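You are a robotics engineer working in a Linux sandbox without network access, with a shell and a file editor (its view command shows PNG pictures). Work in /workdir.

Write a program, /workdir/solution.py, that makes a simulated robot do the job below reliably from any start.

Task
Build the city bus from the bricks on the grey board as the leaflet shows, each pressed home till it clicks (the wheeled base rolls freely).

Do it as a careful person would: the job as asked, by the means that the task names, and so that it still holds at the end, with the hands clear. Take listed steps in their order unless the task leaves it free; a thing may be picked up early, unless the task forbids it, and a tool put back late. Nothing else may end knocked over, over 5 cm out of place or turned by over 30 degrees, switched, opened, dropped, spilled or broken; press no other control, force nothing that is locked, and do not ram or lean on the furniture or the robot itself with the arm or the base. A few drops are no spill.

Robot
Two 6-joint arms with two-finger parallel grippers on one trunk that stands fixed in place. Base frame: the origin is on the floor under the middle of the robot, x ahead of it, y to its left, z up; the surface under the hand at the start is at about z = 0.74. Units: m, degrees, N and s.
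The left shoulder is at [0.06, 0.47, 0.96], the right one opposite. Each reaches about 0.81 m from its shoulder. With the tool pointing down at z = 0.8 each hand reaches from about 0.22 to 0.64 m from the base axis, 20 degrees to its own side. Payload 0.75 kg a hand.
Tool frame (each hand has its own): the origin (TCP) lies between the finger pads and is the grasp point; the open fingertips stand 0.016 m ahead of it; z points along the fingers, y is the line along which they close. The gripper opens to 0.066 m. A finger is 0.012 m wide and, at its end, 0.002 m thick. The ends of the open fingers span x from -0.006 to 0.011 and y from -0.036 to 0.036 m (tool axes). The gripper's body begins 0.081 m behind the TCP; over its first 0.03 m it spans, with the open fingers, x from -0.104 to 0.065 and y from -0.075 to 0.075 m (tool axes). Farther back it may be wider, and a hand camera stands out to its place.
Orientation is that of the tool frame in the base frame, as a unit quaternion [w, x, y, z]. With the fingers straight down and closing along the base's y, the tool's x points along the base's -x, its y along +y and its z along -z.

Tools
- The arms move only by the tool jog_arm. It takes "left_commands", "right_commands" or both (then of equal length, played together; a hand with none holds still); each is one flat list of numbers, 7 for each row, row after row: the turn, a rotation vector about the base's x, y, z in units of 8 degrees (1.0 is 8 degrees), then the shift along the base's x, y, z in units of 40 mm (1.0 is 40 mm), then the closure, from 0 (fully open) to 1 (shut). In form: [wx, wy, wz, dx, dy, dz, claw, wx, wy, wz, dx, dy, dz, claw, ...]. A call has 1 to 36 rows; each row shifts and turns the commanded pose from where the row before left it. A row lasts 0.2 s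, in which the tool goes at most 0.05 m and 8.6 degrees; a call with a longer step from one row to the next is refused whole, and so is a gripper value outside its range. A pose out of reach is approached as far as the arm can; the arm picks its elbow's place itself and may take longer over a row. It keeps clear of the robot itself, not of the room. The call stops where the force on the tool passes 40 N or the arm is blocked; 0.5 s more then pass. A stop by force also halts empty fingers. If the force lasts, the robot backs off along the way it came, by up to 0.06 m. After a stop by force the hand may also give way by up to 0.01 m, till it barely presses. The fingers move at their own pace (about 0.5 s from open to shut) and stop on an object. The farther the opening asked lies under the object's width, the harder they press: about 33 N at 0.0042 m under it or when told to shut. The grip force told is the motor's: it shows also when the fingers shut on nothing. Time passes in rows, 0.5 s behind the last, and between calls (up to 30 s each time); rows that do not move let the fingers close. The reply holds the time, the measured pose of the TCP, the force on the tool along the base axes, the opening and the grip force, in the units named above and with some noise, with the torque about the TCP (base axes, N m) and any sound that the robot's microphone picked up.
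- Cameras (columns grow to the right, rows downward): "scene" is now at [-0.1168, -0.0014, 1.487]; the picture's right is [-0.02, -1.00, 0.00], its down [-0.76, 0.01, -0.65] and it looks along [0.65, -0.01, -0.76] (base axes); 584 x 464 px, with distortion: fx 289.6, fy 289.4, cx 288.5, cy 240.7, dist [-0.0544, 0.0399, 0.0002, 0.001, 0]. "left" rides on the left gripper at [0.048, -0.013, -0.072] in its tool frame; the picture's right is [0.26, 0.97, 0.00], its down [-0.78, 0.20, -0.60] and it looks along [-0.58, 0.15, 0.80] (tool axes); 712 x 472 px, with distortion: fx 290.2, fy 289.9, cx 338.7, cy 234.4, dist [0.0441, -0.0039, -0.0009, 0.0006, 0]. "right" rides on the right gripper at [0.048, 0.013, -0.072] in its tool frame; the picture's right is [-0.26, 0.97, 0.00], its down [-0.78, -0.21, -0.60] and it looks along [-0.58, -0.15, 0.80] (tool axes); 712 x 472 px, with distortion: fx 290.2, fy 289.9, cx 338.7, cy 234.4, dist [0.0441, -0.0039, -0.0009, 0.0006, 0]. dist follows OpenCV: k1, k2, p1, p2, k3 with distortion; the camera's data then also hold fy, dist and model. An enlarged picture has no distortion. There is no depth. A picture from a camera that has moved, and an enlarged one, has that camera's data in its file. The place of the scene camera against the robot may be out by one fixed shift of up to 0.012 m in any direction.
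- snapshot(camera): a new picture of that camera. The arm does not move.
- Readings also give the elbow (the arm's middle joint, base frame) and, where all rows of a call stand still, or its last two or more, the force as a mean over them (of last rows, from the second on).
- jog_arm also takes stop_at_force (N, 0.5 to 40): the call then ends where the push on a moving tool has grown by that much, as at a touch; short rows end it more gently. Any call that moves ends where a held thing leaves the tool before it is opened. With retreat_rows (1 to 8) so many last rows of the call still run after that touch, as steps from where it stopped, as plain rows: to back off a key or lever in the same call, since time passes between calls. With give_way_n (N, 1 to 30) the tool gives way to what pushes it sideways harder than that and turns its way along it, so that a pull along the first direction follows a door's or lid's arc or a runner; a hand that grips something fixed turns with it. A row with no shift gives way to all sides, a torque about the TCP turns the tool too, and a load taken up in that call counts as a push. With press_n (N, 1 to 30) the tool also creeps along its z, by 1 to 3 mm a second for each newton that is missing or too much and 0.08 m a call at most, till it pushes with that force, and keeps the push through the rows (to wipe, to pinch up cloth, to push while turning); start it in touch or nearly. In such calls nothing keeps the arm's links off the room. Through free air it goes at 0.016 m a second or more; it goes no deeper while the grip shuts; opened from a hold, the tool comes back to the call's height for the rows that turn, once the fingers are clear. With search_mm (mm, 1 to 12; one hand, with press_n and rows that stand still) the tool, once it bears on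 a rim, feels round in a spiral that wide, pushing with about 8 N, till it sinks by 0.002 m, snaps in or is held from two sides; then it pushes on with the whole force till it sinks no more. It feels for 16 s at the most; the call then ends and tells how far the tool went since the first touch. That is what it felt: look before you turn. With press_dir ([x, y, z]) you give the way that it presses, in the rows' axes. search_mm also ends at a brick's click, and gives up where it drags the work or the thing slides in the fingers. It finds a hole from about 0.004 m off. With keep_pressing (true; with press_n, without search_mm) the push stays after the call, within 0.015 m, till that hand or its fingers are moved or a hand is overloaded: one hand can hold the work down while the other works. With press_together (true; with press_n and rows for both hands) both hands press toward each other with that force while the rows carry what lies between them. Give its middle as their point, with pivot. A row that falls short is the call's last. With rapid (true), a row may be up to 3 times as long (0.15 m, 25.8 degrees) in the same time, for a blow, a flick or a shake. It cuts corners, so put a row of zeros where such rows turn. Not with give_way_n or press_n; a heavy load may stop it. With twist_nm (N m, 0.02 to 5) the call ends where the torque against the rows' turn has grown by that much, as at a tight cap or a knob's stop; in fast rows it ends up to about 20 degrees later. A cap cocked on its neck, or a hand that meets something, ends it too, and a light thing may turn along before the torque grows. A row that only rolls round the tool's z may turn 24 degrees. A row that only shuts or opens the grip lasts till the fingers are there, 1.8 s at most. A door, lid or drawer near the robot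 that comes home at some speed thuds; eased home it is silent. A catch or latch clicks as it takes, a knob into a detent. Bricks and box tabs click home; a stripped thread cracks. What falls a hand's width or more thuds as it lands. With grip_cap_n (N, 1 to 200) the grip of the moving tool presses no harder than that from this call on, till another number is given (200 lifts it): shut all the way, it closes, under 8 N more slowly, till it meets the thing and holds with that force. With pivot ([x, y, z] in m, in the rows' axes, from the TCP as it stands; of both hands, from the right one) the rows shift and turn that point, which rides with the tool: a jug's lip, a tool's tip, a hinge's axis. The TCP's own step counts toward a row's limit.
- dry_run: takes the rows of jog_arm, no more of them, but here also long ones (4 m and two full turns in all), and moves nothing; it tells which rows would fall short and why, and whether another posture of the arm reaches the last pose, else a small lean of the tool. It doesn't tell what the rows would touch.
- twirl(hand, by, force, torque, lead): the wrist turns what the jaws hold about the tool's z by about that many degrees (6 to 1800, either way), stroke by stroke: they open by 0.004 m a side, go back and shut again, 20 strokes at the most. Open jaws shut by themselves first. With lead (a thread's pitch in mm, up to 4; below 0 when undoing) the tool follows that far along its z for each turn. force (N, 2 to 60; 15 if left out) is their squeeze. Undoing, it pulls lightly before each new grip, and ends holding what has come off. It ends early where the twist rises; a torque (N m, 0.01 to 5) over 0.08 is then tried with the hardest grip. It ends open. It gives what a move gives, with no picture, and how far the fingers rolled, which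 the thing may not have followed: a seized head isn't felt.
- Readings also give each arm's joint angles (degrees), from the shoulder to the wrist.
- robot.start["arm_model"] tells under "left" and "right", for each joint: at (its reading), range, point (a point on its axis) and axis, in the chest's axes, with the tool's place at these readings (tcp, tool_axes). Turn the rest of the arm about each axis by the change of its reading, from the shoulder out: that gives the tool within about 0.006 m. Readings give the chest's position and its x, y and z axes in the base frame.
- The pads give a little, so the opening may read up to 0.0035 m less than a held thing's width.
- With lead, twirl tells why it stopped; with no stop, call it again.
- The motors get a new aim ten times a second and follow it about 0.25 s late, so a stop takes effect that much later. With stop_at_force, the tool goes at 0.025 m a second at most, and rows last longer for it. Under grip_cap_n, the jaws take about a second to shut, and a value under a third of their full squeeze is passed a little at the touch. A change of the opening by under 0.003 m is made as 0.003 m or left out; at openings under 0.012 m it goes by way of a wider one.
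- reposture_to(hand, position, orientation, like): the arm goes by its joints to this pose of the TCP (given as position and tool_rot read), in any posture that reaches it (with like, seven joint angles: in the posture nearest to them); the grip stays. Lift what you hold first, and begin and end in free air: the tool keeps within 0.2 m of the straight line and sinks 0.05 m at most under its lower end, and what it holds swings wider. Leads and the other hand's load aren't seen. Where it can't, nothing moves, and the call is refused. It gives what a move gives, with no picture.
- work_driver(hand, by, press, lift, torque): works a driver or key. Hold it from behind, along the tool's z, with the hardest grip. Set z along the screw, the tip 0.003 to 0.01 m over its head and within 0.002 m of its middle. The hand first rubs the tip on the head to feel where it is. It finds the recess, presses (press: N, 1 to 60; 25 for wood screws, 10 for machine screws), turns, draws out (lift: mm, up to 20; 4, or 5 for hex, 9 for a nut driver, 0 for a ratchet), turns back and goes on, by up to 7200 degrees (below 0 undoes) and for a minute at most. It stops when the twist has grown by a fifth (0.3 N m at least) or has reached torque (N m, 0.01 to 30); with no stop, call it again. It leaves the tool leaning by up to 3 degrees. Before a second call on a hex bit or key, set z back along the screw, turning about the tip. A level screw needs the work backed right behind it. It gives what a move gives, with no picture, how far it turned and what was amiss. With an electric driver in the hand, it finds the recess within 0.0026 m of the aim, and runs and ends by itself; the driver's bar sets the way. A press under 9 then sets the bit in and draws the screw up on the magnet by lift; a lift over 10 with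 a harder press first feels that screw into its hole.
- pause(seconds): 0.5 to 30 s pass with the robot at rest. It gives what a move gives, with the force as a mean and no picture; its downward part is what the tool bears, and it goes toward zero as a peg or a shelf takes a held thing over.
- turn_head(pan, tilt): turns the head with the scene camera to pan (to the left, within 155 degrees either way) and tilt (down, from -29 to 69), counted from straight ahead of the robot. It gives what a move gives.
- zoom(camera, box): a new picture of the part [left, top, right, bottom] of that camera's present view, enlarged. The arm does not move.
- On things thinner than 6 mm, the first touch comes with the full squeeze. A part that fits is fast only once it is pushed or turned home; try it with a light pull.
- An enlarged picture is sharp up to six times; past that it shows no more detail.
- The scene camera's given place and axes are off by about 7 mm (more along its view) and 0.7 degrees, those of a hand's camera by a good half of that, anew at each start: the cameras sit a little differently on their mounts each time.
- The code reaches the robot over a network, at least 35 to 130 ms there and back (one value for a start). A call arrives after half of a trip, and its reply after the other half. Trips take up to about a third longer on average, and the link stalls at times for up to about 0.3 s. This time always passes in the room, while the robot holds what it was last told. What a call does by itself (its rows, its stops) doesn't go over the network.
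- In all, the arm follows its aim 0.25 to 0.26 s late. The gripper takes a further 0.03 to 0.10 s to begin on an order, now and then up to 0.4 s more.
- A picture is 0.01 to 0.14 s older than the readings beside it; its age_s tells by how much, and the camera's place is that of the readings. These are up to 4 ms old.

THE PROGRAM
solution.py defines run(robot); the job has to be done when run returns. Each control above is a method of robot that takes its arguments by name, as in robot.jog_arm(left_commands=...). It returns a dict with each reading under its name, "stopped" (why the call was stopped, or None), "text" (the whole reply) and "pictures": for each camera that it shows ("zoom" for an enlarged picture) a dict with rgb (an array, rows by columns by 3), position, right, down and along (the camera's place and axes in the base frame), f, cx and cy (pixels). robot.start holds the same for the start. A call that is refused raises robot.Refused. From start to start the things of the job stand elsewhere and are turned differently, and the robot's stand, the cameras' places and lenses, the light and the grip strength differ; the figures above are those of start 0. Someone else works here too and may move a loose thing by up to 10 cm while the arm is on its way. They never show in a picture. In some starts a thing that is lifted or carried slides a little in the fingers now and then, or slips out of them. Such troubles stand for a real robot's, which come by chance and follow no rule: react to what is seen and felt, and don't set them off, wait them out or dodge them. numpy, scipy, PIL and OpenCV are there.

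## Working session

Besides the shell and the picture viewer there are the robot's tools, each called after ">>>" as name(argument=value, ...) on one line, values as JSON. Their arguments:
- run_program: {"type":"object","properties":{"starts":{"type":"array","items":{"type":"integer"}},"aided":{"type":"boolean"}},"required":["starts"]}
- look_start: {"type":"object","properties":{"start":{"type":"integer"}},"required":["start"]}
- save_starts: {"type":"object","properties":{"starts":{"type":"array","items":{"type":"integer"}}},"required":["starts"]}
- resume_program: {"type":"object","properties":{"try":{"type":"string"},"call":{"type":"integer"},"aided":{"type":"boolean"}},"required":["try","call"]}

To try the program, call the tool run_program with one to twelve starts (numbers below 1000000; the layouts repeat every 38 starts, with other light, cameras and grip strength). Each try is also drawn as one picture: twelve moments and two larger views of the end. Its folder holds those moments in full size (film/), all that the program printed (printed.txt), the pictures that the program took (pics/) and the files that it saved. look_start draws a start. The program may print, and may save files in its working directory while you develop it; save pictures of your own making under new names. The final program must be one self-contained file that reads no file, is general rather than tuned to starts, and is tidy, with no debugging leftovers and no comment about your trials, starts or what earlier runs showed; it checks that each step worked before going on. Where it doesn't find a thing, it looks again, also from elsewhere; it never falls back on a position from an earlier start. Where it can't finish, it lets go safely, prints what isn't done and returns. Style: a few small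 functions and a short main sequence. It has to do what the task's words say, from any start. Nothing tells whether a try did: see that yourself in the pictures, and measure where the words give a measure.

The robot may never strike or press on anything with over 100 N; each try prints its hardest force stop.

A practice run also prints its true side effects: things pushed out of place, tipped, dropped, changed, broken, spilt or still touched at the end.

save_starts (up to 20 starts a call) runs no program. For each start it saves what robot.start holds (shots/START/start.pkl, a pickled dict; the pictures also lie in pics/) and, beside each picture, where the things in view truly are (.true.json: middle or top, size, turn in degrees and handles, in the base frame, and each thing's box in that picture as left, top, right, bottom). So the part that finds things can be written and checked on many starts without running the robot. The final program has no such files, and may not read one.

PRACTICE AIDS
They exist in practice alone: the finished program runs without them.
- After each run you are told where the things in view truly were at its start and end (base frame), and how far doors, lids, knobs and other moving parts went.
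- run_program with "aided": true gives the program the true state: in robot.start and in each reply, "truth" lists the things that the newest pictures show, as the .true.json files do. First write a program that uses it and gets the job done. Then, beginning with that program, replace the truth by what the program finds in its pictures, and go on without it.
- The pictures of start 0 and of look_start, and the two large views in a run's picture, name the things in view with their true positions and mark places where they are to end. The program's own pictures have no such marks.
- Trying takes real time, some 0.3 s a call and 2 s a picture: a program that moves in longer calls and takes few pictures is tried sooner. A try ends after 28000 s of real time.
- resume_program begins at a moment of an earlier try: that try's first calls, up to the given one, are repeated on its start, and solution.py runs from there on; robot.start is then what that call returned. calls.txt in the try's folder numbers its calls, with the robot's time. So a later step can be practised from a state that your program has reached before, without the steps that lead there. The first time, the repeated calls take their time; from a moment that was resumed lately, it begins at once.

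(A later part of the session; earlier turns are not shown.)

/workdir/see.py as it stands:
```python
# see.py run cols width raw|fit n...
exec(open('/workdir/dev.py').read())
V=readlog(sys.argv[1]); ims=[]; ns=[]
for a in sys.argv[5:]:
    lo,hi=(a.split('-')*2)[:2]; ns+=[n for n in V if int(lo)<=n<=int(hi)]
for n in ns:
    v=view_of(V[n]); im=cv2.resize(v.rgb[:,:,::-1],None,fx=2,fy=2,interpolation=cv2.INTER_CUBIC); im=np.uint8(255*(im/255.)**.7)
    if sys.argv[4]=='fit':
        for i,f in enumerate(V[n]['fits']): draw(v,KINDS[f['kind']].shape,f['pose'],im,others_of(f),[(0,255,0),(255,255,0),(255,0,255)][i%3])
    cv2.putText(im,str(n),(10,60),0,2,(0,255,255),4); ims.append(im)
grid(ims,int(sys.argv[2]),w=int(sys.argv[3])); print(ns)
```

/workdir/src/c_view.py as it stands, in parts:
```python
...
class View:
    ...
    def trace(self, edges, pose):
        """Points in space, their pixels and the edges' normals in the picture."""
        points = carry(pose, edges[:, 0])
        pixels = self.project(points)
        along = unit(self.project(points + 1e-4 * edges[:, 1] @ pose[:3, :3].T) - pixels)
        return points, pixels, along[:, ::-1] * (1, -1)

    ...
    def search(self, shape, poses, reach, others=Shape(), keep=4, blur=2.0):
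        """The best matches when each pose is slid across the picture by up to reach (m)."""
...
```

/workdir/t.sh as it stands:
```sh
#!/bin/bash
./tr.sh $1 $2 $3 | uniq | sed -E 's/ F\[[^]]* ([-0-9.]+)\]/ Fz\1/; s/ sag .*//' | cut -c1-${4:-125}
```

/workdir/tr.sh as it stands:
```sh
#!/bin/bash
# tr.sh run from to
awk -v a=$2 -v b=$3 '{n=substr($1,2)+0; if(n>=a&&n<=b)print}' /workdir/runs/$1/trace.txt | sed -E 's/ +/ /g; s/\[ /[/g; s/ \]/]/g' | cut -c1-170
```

View /workdir/tmp/a.png

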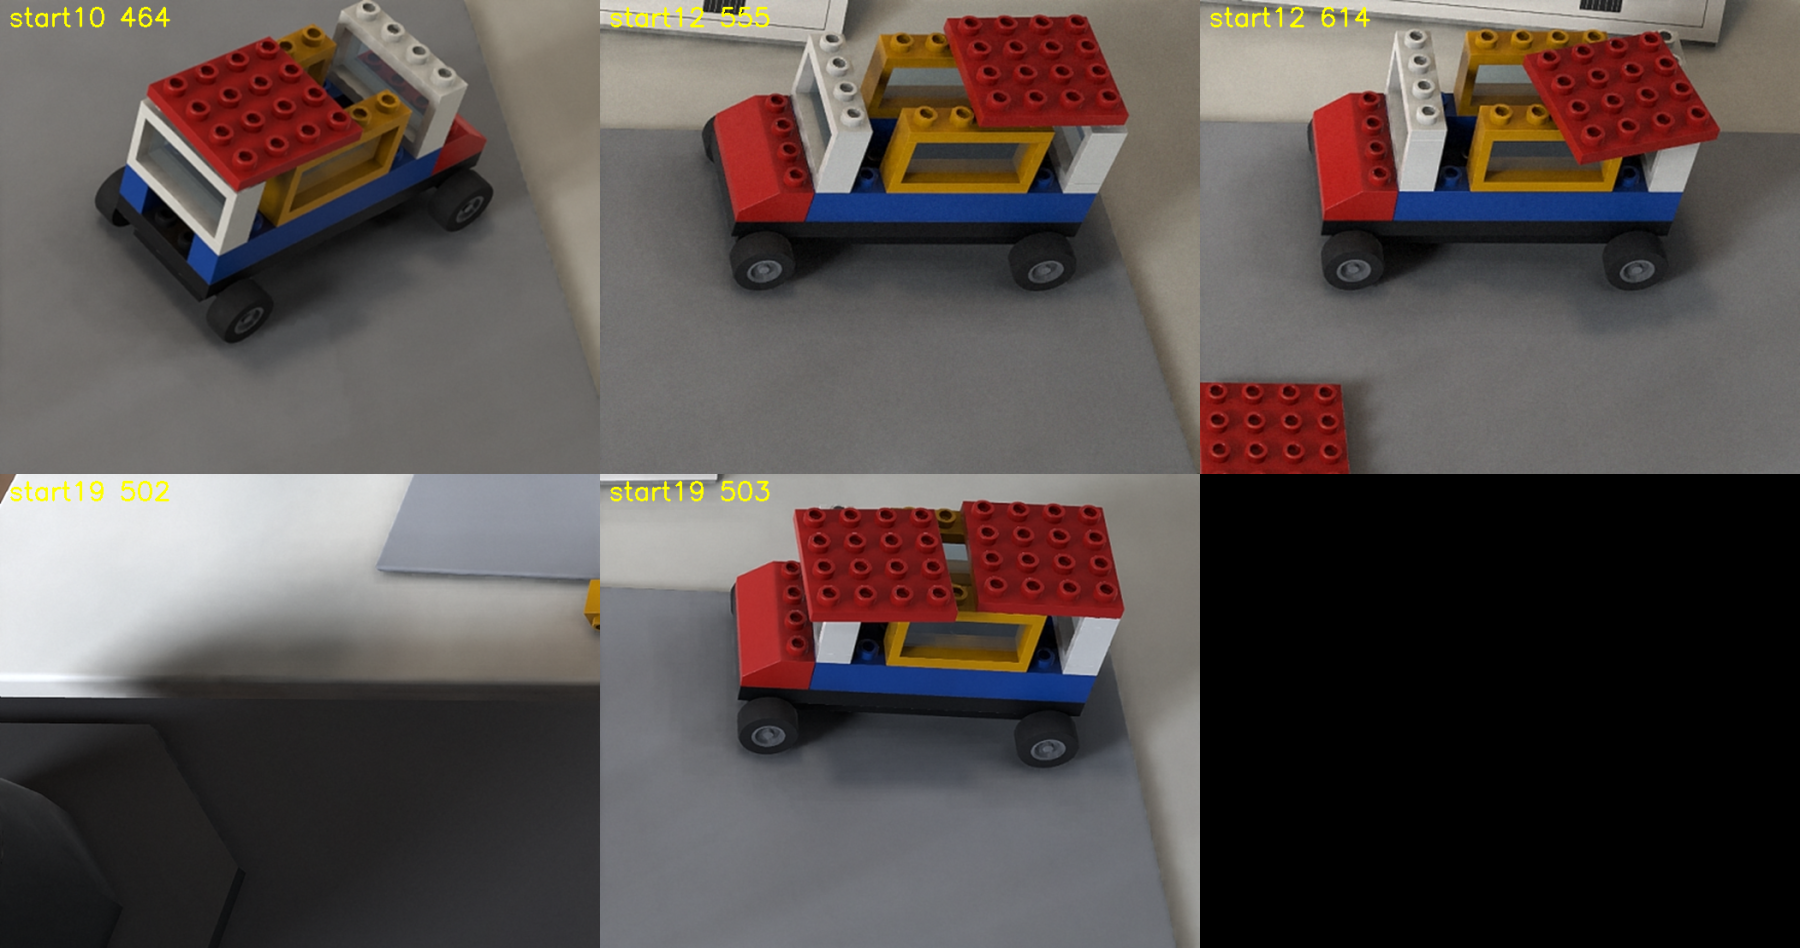

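```bash
cd /workdir && ./t.sh 015_start12 600 632 160; python see.py 015_start12 2 700 fit 620 631
```

```text
[600] fit red 0.84/364 [-0. 0. -0.][-0. 0.1 -0.]
[600] fit black 0.74/322 [0.5 -0.1 -1.3][0.1 0.3 -0.3]
[601] go [1.3 1.1 2.3] [0. -0.1 -0.2] Fz8.3 w62.8
[602] fit red 0.84/366 [0. -0. 0.][-0. -0.3 -0.]
[602] fit black 0.69/294 [0.1 0.1 -0.6][0.3 -0.3 -0.2]
[603] SETBACK the right hand came down on something
[603] put
[604] !! jog_arm stopped in row 17 (right hand): the held thing left the tool; the commanded pose is now the measured one thud
[604] SETBACK the right arm was stopped: stopped in row 17 (right hand): the held thing left the tool; the commanded pose is now the measured one
[604] let_go
[605] push 0 [-0. 0.6 0.3] Fz-5.5 w0.0
[606] grip 16 Fz-1.1 w16.0 0.2
[607] go [2.3 0.5 10.7] [-0.1 -1.4 0.2] Fz-6.8 w16.0
[607] withdraw
[608] GO [1. 3.4 12.4] [-0.9 -1.8 0.4] Fz1.3 w16.0
[614] fit black 0.60/719 [34.5 -0.4 8.3][0.1 0.1 89.8]
[615] fit red 0.73/313 [12.5 -2.1 -14.][-0. -0.2 -1.]
[615] fit red 0.60/66 [-4.2 -5.2 5.][-4. 81.2 -11.1]
[615] fit red 0.60/66 [5.2 0.3 1.2][8.5 4.6 -9.8]
[615] fit red 0.87/123 [13.2 2.3 19.2][-0.3 0.1 1.]
[616] fit red 0.11/-211 [9.4 -13.7 10.9][0.1 9. 85.]
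[616] fit red 0.22/-47 [8.3 6.8 21.3][9.2 89. -6.9]
[616] fit red 0.22/-47 [-6.8 -16. 13.6][0.8 10.2 1.5]
[616] fit red 0.19/-51 [5.7 9.6 -9.][-1.4 -0.6 0.7]
[616] survey missing ['the red 4x4 plate'] clicks 7 steps 7
[616] MOVE step 7 right the black wheeled base cost 24 at [563.9 -212.9 745.8][0. 0. 89.8] to [515.2 -317.9 746.][-0. -0. 103.9] w64 bother 0.0 t1733 cpu368
[616] pick
[617] GO [-2.4 -0.3 -6.3] [0. 1. -0.3] Fz0.2 w66.1
[618] fit black 0.53/348 [-0.6 -1.3 -1.1][-0.4 0.6 0.3]
[618] anchor [-12.6 1.3 -0.6] [-1.6 0.7 2.9] q [26. -25. 19. 2. 97. -60.]
[619] go [-1.7 -0.4 -5.7] [-0.1 0.6 0.3] Fz-2.2 w66.1
[620] fit black 0.49/234 [-0. 0.2 0.2][0.2 0.3 -0.4]
[620] SETBACK the black wheeled base is not where it was
[620] withdraw
[621] GO [-0.6 0.2 3.4] [0.2 -1.3 0.1] Fz1.6 w66.1
[627] fit black 0.59/708 [34.5 -1. 8.3][0.1 0.1 89.8]
[627] survey missing ['the red 4x4 plate'] clicks 7 steps 7
[627] MOVE step 7 right the black wheeled base cost 24 at [563.8 -212.9 745.8][0. 0. 89.8] to [515.2 -317.9 746.][-0. -0. 103.9] w64 bother 0.0 t1773 cpu385
[627] pick
[628] GO [-0.9 0.6 -5.4] [0. 0.8 -0.4] Fz-3.2 w66.1
[629] fit black 0.53/330 [-0.3 -0.6 -0.1][-0.1 0.4 -0.]
[629] anchor [-13. 0.6 -0.6] [-1.5 0.7 3.] q [26. -24. 17. 2. 97. -60.]
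[630] go [-0.3 0.3 -4.] [0. 0.4 0.1] Fz-1.4 w66.1
[631] fit black 0.48/230 [0.1 0.5 0.3][0.1 0. -0.3]
[631] SETBACK the black wheeled base is not where it was
[631] withdraw
[632] GO [-0.4 0.1 4.2] [0.1 -1.6 -0.2] Fz0.6 w66.1
[620, 631]
```

View /workdir/tmp/a.png

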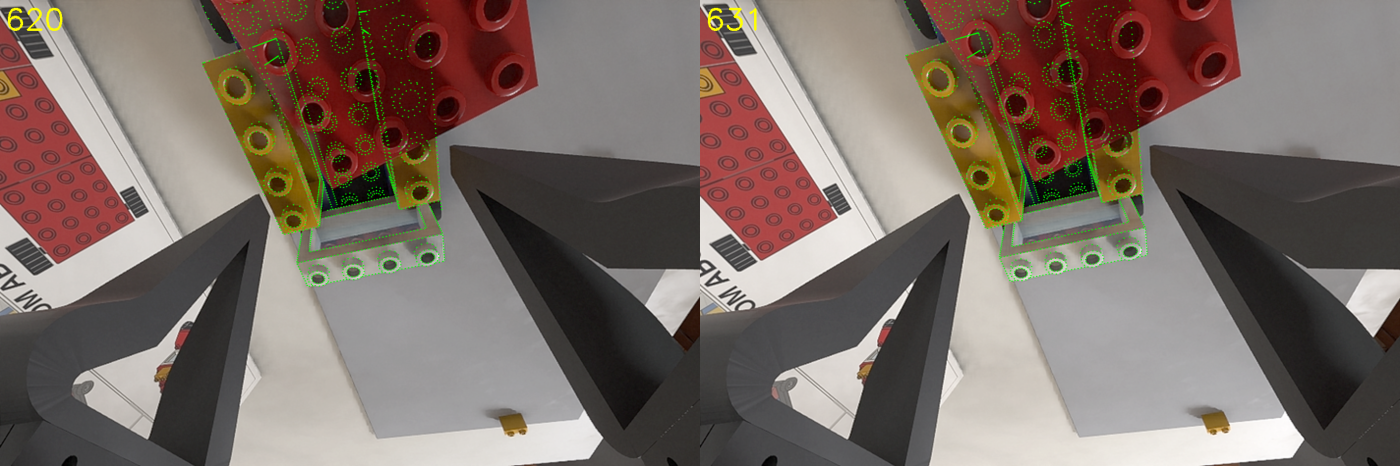

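```bash
cd /workdir && ./tr.sh 015_start8 86 106 | cut -c1-200; echo; ./tr.sh 015_start12 21 64 | cut -c1-170 | grep -v "fit black 0.[678]"
```

```text
[86] fit black 0.75/873 [-3.8 -3.4 -6.5][0.1 1. 0.2]
[86] survey missing [] clicks 1 steps 1
[86] MOVE step 1 left the blue 1x8 brick cost 21 at [450.4 71.9 746.][-0. -0. 101.] to [307.4 -7.2 746.][-0. -0. 90.] w16 bother 0.0 t421 cpu112
[86] pick
[87] GO [-4.1 0.8 -11.7] [0.1 1.5 0.3] F[-21.8 0.3 -0.3] w29.9
[88] fit blue 0.74/184 [13.7 -9.5 -1.7][0.6 0.4 1.3]
[88] anchor [-7.5 -15.6 1.6] [0.3 0. -1.3] q [-46. -29. 41. 0. 79. 33.] sag [0. 0. -0.7 0. 0.3 0.] fr [0.12, 0.8, 0.17, 0.15, 0.15, 0.05]
[89] go [-1.6 1.3 -9.7] [-0. 0.9 0.5] F[-5.3 0.6 3.5] w29.9
[90] fit blue 0.77/206 [-0.3 -1.2 1.3][0.9 0. 0.3]
[91] go [-2.6 -0.1 -6.9] [0.1 0.8 -0.] F[8.3 0.7 2.6] w29.9
[92] fit blue 0.77/202 [0.1 0.6 -0.5][0. -0. -0.1]
[93] go [-3.3 0.5 -8.1] [0.1 0.9 -0.2] F[13.4 1.1 -2.1] w29.9
[94] fit blue 0.81/203 [0. -0.2 0.][-0.2 -0.1 -0.]
[95] go [-1.6 0.2 -5.9] [-0.1 0.5 0.] F[19.6 1.1 -4.4] w29.9
[96] fit blue 0.74/195 [-0.1 0.1 -0.1][0.1 -0. 0.]
[97] GO [3.8 -0.2 10.7] [-0.2 -0.8 0.] F[1.8 0.4 3.8] w29.9
[98] fit blue 0.79/190 [-0.1 0.1 0.2][0.3 0.1 -0.]
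[99] go [-0.2 1. -0.6] [0.1 0.1 -0.1] F[15. 0.6 -1.1] w29.9
[100] fit blue 0.80/182 [0.4 0. -0.][-0.5 -0.2 -0.]
[101] GO [3.9 -0.4 11.8] [-0.3 -1. -0.1] F[3.8 0.6 4.] w29.9
[102] fit blue 0.81/192 [-0.2 -0. 0.][0.4 0. -0.1]
[103] go [0.6 -0.4 0.9] [-0.1 0.1 -0.] F[15.3 1. -1.9] w29.9
[104] fit blue 0.76/187 [-0.1 0.1 -0.2][-0.1 0.1 0.1]
[105] GO [2. -0.1 9.1] [-0.1 -0.7 0.1] F[0.5 0.6 3.7] w29.9
[106] fit blue 0.78/199 [-0. -0.2 0.3][0. -0.1 -0.]

[21] fit white 0.66/146 [4.3 -1.7 2.9][-0.1 -0.2 -3.3]
[21] fit white 0.35/-5 [-1.8 -0.5 -5.2][9.9 -3.6 3.1]
[21] fit white 0.64/98 [7.2 1.6 -2.1][6. -13.8 4.5]
[21] fit white 0.67/105 [3.6 1.8 0.3][-0.1 -0.2 3.3]
[21] survey missing [] clicks 0 steps 0
[21] MOVE step 0 right the black wheeled base cost 43 at [556.6 -315. 745.8][-0. 0. 129.6] to [559.6 -348.8 746.][-0. -0. 88.9] w64 bother 0.0 t274 cpu88
[21] pick
[22] GO [-1.8 0.3 -10.1] [-0.1 1.2 0.2] F[-12.1 0. 0.6] w66.1
[23] anchor [-11.8 -0.1 -0.] [-0.9 0.2 3.4] q [17. -39. 57. -0. 73. 67.] sag [0. 0. -0.7 0. 0.3 0.] fr [0.12, 0.8, 0.17, 0.15, 0.15, 0.05]
[24] go [-1.8 -0. -9.1] [-0.1 1.3 0.1] F[1.9 0.1 5.] w66.1
[26] go [-2. -0.2 -6.9] [0.1 0.8 -0.3] F[1.9 -0.4 2.8] w66.1
[28] go [-1. 0.9 -5.3] [0. 0.3 -0.1] F[7.8 1.7 0.3] w66.1
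[30] go [-1.9 -0. -3.3] [-0.2 0.4 0.2] F[10.4 0.1 -1.] w66.1
[32] GO [0.6 -0.7 5.3] [-0. -0.6 0.] F[-7. -0.6 3.] w66.1
[34] go [-0.3 -0.8 0.] [0.1 0.1 -0.1] F[-5.6 -0.4 0.2] w66.1
[36] go [-0.8 0.9 -3.] [-0.1 0.2 0.2] F[11.1 0.3 -0.8] w66.1
[38] go [-0.9 0.4 -2.6] [0.1 0.4 0.1] F[13.5 0.7 -2.] w66.1
[40] go [-0.2 -0.5 -0.5] [-0.1 -0. 0.1] F[10.1 -1. 0.] w66.1
[42] GO [4.1 -4.3 11.1] [-0. -1.1 -0.3] F[6.7 -0.5 11.] w66.1
[44] go [0. -0.2 -0.5] [-0.1 0.2 0.] F[11.4 -0.7 -0.2] w66.1
[46] go [0. 0.2 -0.1] [-0.2 0.2 -0.2] F[4.7 0.8 -0.6] w66.1
[48] GO [3.3 -2. 11.2] [0. -1.3 0.2] F[-7.3 -0.6 8.5] w66.1
[50] go [-0.8 -0.1 -2.8] [0.1 -0.1 0.] F[12.9 -0.2 -1.5] w66.1
[52] go [0.6 1.1 0.9] [0. 0. 0.] F[11.3 -0.2 -0.9] w66.1
[54] GO [2.9 -1.6 11.1] [-0. -0.9 0.] F[-0.9 0.2 9.] w66.1
[56] go [-1. -0.9 -2.1] [0. 0.2 0.2] F[10.2 -0.5 -1.4] w66.1
[58] go [0.7 -0. 3.1] [-0. 0.1 -0.2] F[8.4 0.5 0.1] w66.1
[60] go [-0.4 -0.3 -0.6] [-0. -0.2 -0.1] F[9.9 -0.5 -0.6] w66.1
[62] GO [3. -1.5 11.3] [0.1 -1.1 -0.1] F[1.3 1.1 9.9] w66.1
[64] go [1.1 0.4 0.3] [-0. -0.1 0.] F[8.5 0.1 -0.1] w66.1
```

```bash
cd /workdir && ./tr.sh 015_start18 266 290 | cut -c1-170
```

```text
[266] GO [0.2 -1. -0.2] [-0. -0. -0.1] F[-12.4 -0. -1.7] w14.6
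[267] fit yellow 0.75/139 [-0.5 0.4 0.4][0.6 0.6 -0.1]
[267] fit black 0.70/244 [-2.4 1.8 -1.7][0. 0.8 0.4]
[267] anchor [4.8 -1.3 1.7] [-0.4 1.2 1.5] q [22. -51. 71. 0. 68. -80.] sag [-0. -0.9 -0.5 0.1 0.1 -0.] fr [0.13, 0.7, 0.51, 0.06, 0.36, 0.15]
[268] go [-0.2 -0.3 -0.3] [-0.1 0.2 -0.1] F[1.8 0.9 4.9] w14.6
[269] fit yellow 0.77/146 [0.1 -0.3 0.1][-0.5 -0.2 -0.1]
[269] fit black 0.68/240 [0.7 0.2 1.9][0.1 -0.4 0.4]
[270] GO [1.5 1.5 3.2] [0.4 -0.3 -0.] F[4. 1.3 12.8] w14.6
[271] push 6 [-0.8 0.2 0.] F[8.7 0.5 14.9] w14.6
[272] fit yellow 0.77/148 [-0.4 0.3 0.4][0.5 0.7 -0.2]
[272] fit black 0.68/243 [2.4 -0.3 -0.1][-0.1 -0.1 -0.1]
[272] misfit 0.9 [0.2 -0.8 4.7] [0.2 0.4 -0.2] hold [-0. -0.1 27.8][-1.2 -0.8 0.4]
[273] push 0 [-0.4 -0.2 0.2] F[-3.7 0.3 -2.2] w14.6
[274] go [-0.7 0.2 -1.8] [0. 0. -0.] F[1.8 1. 4.6] w14.6
[275] fit yellow 0.75/145 [-0. 0. -0.][0. 0. 0.]
[275] fit black 0.68/233 [-0.4 0.2 -0.][-0.1 -0.1 0.1]
[276] GO [0.4 -0.6 3.8] [-0. -0.3 -0.1] F[-0.6 -0.8 10.8] w14.6
[277] push 6 [0.1 0.2 -0.1] F[8.2 -0.2 13.] w14.6
[278] fit yellow 0.79/155 [-0.3 -0. 0.1][-0.1 0.5 -0.]
[278] fit black 0.68/282 [0.3 0.1 0.1][0.2 0.3 -0.1]
[278] misfit 1.2 [0.5 -1.1 4.6] [-0.6 0.2 -0.1] hold [0.1 -0.1 27.8][-1.1 -1.3 0.5]
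[278] press
[279] push 12 [-0.5 0.1 -0.2] F[7.1 -0.3 15.7] w14.6
[280] push 17 [-1. 0.1 -1.] F[0.2 -0.4 18.6] w14.6
[281] push 22 [-6.9 -0.1 -11.] F[4.9 -0.6 16.8] w13.1
[282] fit yellow 0.83/146 [0.2 -9.3 9.9][-15.8 -0.1 0.3]
[282] fit black 0.67/271 [-2.3 -0.5 -0.4][-0.5 0.2 -0.2]
[282] misfit 0.8 [0.5 -0. 2.7] [-14.3 0.2 0.2] hold [-0. 4. 19.7][14.6 -1.3 -0.1]
[282] let_go
[283] push 0 [-0.2 0.1 0.3] F[-4.3 -0.1 -2.5] w13.1
[284] grip 30 F[8.3 -0.9 0.5] w30.1 0.1
[285] go [-0.3 -0.3 -0.6] [0.1 0.3 0.] F[1. 0.4 -7.] w30.1
[286] fit black 0.48/240 [-0.5 1.4 0.7][1.2 -0. 0.1]
[286] SETBACK the black wheeled base is not where it was
[286] withdraw
[287] GO [-0.6 -0.2 3.7] [0. -0.6 -0.1] F[9.4 0.5 0.3] w30.1
```

```bash
cd /workdir && ./tr.sh 015_start12 40 75 | cut -c1-130 | sed -E 's/ sag .*//' ; python see.py 015_start12 2 900 fit 47 49
```

```text
[40] go [-0.2 -0.5 -0.5] [-0.1 -0. 0.1] F[10.1 -1. 0.] w66.1
[41] fit black 0.78/624 [0.1 -0. -0.][-0.1 0.1 0.]
[42] GO [4.1 -4.3 11.1] [-0. -1.1 -0.3] F[6.7 -0.5 11.] w66.1
[43] fit black 0.78/618 [-4.1 0.1 -0.3][0.1 -0.1 -0.1]
[44] go [0. -0.2 -0.5] [-0.1 0.2 0.] F[11.4 -0.7 -0.2] w66.1
[45] fit black 0.77/606 [1.8 -0.1 0.2][0.1 0.1 -0.]
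[46] go [0. 0.2 -0.1] [-0.2 0.2 -0.2] F[4.7 0.8 -0.6] w66.1
[47] fit black 0.78/623 [0.2 -0. 0.1][-0.1 0.1 0.1]
[48] GO [3.3 -2. 11.2] [0. -1.3 0.2] F[-7.3 -0.6 8.5] w66.1
[49] fit black 0.78/624 [-3. 0.2 -0.2][-0. -0. -0.1]
[50] go [-0.8 -0.1 -2.8] [0.1 -0.1 0.] F[12.9 -0.2 -1.5] w66.1
[51] fit black 0.77/620 [0.3 -0.4 0.2][-0. -0. 0.]
[52] go [0.6 1.1 0.9] [0. 0. 0.] F[11.3 -0.2 -0.9] w66.1
[53] fit black 0.77/619 [0.1 0.2 -0.1][0.1 0. -0.]
[54] GO [2.9 -1.6 11.1] [-0. -0.9 0.] F[-0.9 0.2 9.] w66.1
[55] fit black 0.79/628 [-1.3 0. 0.][-0.1 -0.1 -0.]
[56] go [-1. -0.9 -2.1] [0. 0.2 0.2] F[10.2 -0.5 -1.4] w66.1
[57] fit black 0.78/619 [0.4 -0.1 0.1][0. 0.1 0.1]
[58] go [0.7 -0. 3.1] [-0. 0.1 -0.2] F[8.4 0.5 0.1] w66.1
[59] fit black 0.77/621 [-0.1 -0.2 -0.][0. 0.1 -0.1]
[60] go [-0.4 -0.3 -0.6] [-0. -0.2 -0.1] F[9.9 -0.5 -0.6] w66.1
[61] fit black 0.77/620 [0.1 0.2 -0.1][0. -0.1 0.]
[62] GO [3. -1.5 11.3] [0.1 -1.1 -0.1] F[1.3 1.1 9.9] w66.1
[63] fit black 0.78/623 [-1.4 0.1 0.][-0. -0.1 -0.]
[64] go [1.1 0.4 0.3] [-0. -0.1 0.] F[8.5 0.1 -0.1] w66.1
[65] fit black 0.77/613 [1.2 -0.2 -0.2][0. 0.1 0.]
[66] go [-2.9 0.1 -4.] [0.2 0.3 -0.1] F[13.7 -0.2 -2.5] w66.1
[67] fit black 0.78/630 [-0.2 0.1 0.3][-0.1 -0. -0.]
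[68] go [2.1 -0.8 4.4] [-0. -0.4 0.1] F[0.3 0.6 0.2] w66.1
[69] fit black 0.77/613 [-0.1 -0.4 -0.2][0. -0. 0.1]
[70] go [2.5 -0.2 6.7] [-0.2 -0.4 -0.1] F[4.9 0.8 2.9] w66.1
[71] fit black 0.76/606 [0.4 0.4 -0.][0.1 -0. -0.1]
[72] GO [-0.4 0.3 1.7] [-0.1 -0.1 0.1] F[-5.6 0.4 3.8] w66.1
[73] fit black 0.80/643 [-0.4 0.2 0.3][-0. 0.1 0.]
[74] grip 0 F[3.7 -0.3 5.9] w62.8 26.9
[74] anchor [-12.4 4.6 -0.9] [-1.3 0.3 3.3] q [16. -31. 58. 2. 63. 69.]
[75] go [-4.3 0.7 -10.1] [-0. 1.4 0.2] F[3.1 -0.3 -7.5] w62.8
[47, 49]
```

View /workdir/tmp/a.png

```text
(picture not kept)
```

```bash
cd /workdir && cat > tmp/t21.py <<'E'
import sys,re
for r in sys.argv[1:]:
    L=open(r+'/trace.txt').read().split('\n'); o=[]; st=None
    for i,l in enumerate(L):
        if m:=re.search(r'MOVE step (\d+)',l): st=m[1]; t=''
        if re.search(r'\] +tamp',l): t='T'
        if '!!' in l and 'click' in l:
            n=[x for x in L[i+1:i+4] if re.search(r'push|GO|go|SETB',x)][0]
            m=re.search(r'push (\d+).*F\[ *(\S+) +\S+ +(\S+?) ?\]',n)
            o.append('%s%s:%s'%(st,t,'%s(%d,%d)'%(m[1],float(m[3]),float(m[2])) if m else n.split()[1]))
    print(r[-8:],' '.join(o))
E
python tmp/t21.py runs/013* runs/014* runs/015*; ./tr.sh 015_start6 553 562 | cut -c1-150;  ./tr.sh 015_start18 872 912 | grep -v fit | cut -c1-150
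```

```text
3_start8 0:22(23,10) 1:30(32,2) 2:22(22,8) 3:17(21,10) 4:17(15,0) 5:12(14,2) 6:12(12,1) 7:26(25,9)
_start10 0:22(21,1) 1:26(26,3) 2:33(32,-3) 3:12(18,6) 4:17(19,9)
_start12 0:22(21,10) 1:26(23,2) 2:22(22,10) 3:12(16,8) 4:go
4_start6 0:30(31,10) 1:26(25,9) 2:33(32,4) 3:0(-3,-6) 3:go 4:12(10,-2) 4:22(25,8) 4:go 4:GO
_start10 0:26(25,8) 1:30(26,7) 2:30(31,-2) 3:12(16,6) 4:12(12,4) 5:17(20,8) 6:12(13,3)
_start12 0:22(24,6) 1:26(24,9) 2:26(27,6) 3:12(16,3) 4:12(15,6) 5T:22(28,7) 6:6(8,-3)
_start18 0:22(19,-1) 1:26(23,12) 2:26(24,11) 4T:6(12,12) 4T:6(8,4) 5:12(15,13) 6:22(16,9) 7:0(-7,9) 8T:30(33,7) 9:12(15,11)
_start19 0:22(22,0) 1:26(26,0) 2:26(27,4) 3:12(15,0) 4:12(16,8) 5:12(18,9) 6:17(19,6) 7:26(26,1)
5_start6 0T:6(10,0) 1:22(20,11) 2:30(31,3) 3:12(13,8) 4:12(11,-4) 5:17(17,-3) 6:12(17,9) 7:SETBACK 8:30(30,3) 9:22(27,12)
5_start8 0:22(20,-1) 1:26(20,-3) 2:30(32,12) 3:12(15,10) 4:17(16,-7) 5:12(11,1) 6:12(14,12) 7:22(21,-1) 8:30(26,-5) 9:12(14,11)
[553] push 6 [0. 0. -0.5] F[6.8 0.2 12.5] w62.8
[554] fit red 0.78/321 [0. -0. 0.1][-0.1 0. 0.]
[554] fit black 0.68/287 [2.7 0.5 -1.2][0.4 -1.3 0.]
[554] misfit 0.1 [0.1 0. 4.1] [0.6 -1.4 0.1] hold [0.7 -0.1 -0.1][-0.4 0.2 -179.9]
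[554] press
[555] push 12 [-0. -0.7 -0.4] F[4. 0.6 16.7] w62.8
[556] push 17 [-0.1 0.1 -0.7] F[7.7 -0.5 19.8] w62.8
[557] push 22 [0.1 -0. -1.6] F[-0.2 -0.9 22.4] w62.8
[558] push 26 [0.2 -0.2 -0.4] F[1.3 0.5 30.] w62.8
[559] push 30 [0.1 -0. -0.1] F[13.4 0. 34.9] w62.8
[560] !! jog_arm stopped in row 2 (right hand): the force on the tool passed its limit at 40 N (the readings are from after the stop); the commanded p
[560] SETBACK the right arm was stopped: stopped in row 2 (right hand): the force on the tool passed its limit at 40 N (the readings are from after th
[560] let_go
[561] push 0 [0.2 0. 0.3] F[2.1 -0.3 -6.4] w62.8
[562] grip 66 F[2.9 -1. -6.4] w66.0 0.0
[872] push 6 [-0. 0.2 -0.6] F[5.4 -0.3 10.1] w62.9
[873] press
[874] push 12 [-0. -0.5 -0.4] F[6.8 -0.1 17.9] w62.9
[875] push 17 [-0. -0.1 -1.7] F[0.8 0.4 17.8] w62.9
[876] push 22 [0.2 -0.1 -1.] F[5.8 0.4 23.8] w62.9
[877] push 26 [-0. -0.3 -0.5] F[5.1 -0.2 27.3] w62.9
[878] push 30 [0. 0. -0.5] F[6.4 -1. 32.6] w62.9
[879] push 33 [0. -0.4 -0.2] F[3.8 0.6 34.6] w62.9
[880] let_go
[881] push 0 [-0.7 -0.5 1.1] F[-1.4 -0.3 -0.6] w62.9
[882] grip 66 F[1.8 0.5 -0.8] w66.0 0.1
[883] go [-1.4 -0.3 0.5] [-0. -0. -0.2] F[1.1 0.5 -7.5] w66.0
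[884] withdraw
[885] GO [-1.3 1. 5.9] [-0.1 -1.4 -0.1] F[9.9 0.5 0.3] w66.0
[891] survey missing [] clicks 8 steps 9
[891] tamp
[892] GO [0.6 0.3 -1.] [-0. -0.5 -0.2] F[-14.5 -0.3 -1.3] w26.0
[893] anchor [5.7 -0.9 -0.8] [-0.3 1.6 1.5] q [23. -47. 62. 0. 74. 11.] sag [-0. -1.3 -0.3 0. -0.2 -0.] fr [0.14, 0.88, 0.32, 0.15, 0.25, 0.1]
[894] go [-0.3 -0.6 0.7] [-0.1 -0.1 -0.1] F[0.7 -0.2 4.3] w0.0
[896] GO [1.1 0.4 1.] [0.2 -0.2 -0.2] F[4. 1.2 6.9] w0.0
[897] push 6 [0.1 0.4 -0.1] F[-5.2 0.7 10.] w0.0
[897] press
[898] push 12 [0.1 0.1 -0.1] F[5.8 1.4 18.9] w0.0
[899] push 17 [0. 0.1 -0.3] F[-5. -0.2 20.] w0.0
[900] push 22 [0.1 0.2 -0.2] F[4.2 -0.4 28.2] w0.0
[901] push 26 [-0.1 -0.2 -0.2] F[2.5 0.1 26.9] w0.0
[902] !! jog_arm None click
[902] push 30 [0.2 -0.4 -1.2] F[7.7 0.8 33.9] w0.0
[902] let_go
[903] push 0 [-0.3 -0.3 0.7] F[-4.5 -0.2 -2.9] w0.0
[904] grip 0 F[-5.5 0.7 -2.8] w0.0 18.7
[905] go [-0.7 -0.1 0.5] [0. 0. -0.] F[2.6 0.3 -7.7] w0.0
[905] let_go
[906] push 0 [-0.6 0. -1.1] F[-2.1 -0.8 -2.6] w0.0
[907] grip 16 F[13.4 -0. -1.1] w16.0 0.0
[908] go [0. 0. 0.1] [-0. -0.1 0.1] F[1.9 -0.7 -5.7] w16.0
[908] withdraw
[909] GO [-0.9 -1. 5.3] [-0.1 -1.4 0.] F[10.2 -0. 0.5] w16.0
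```

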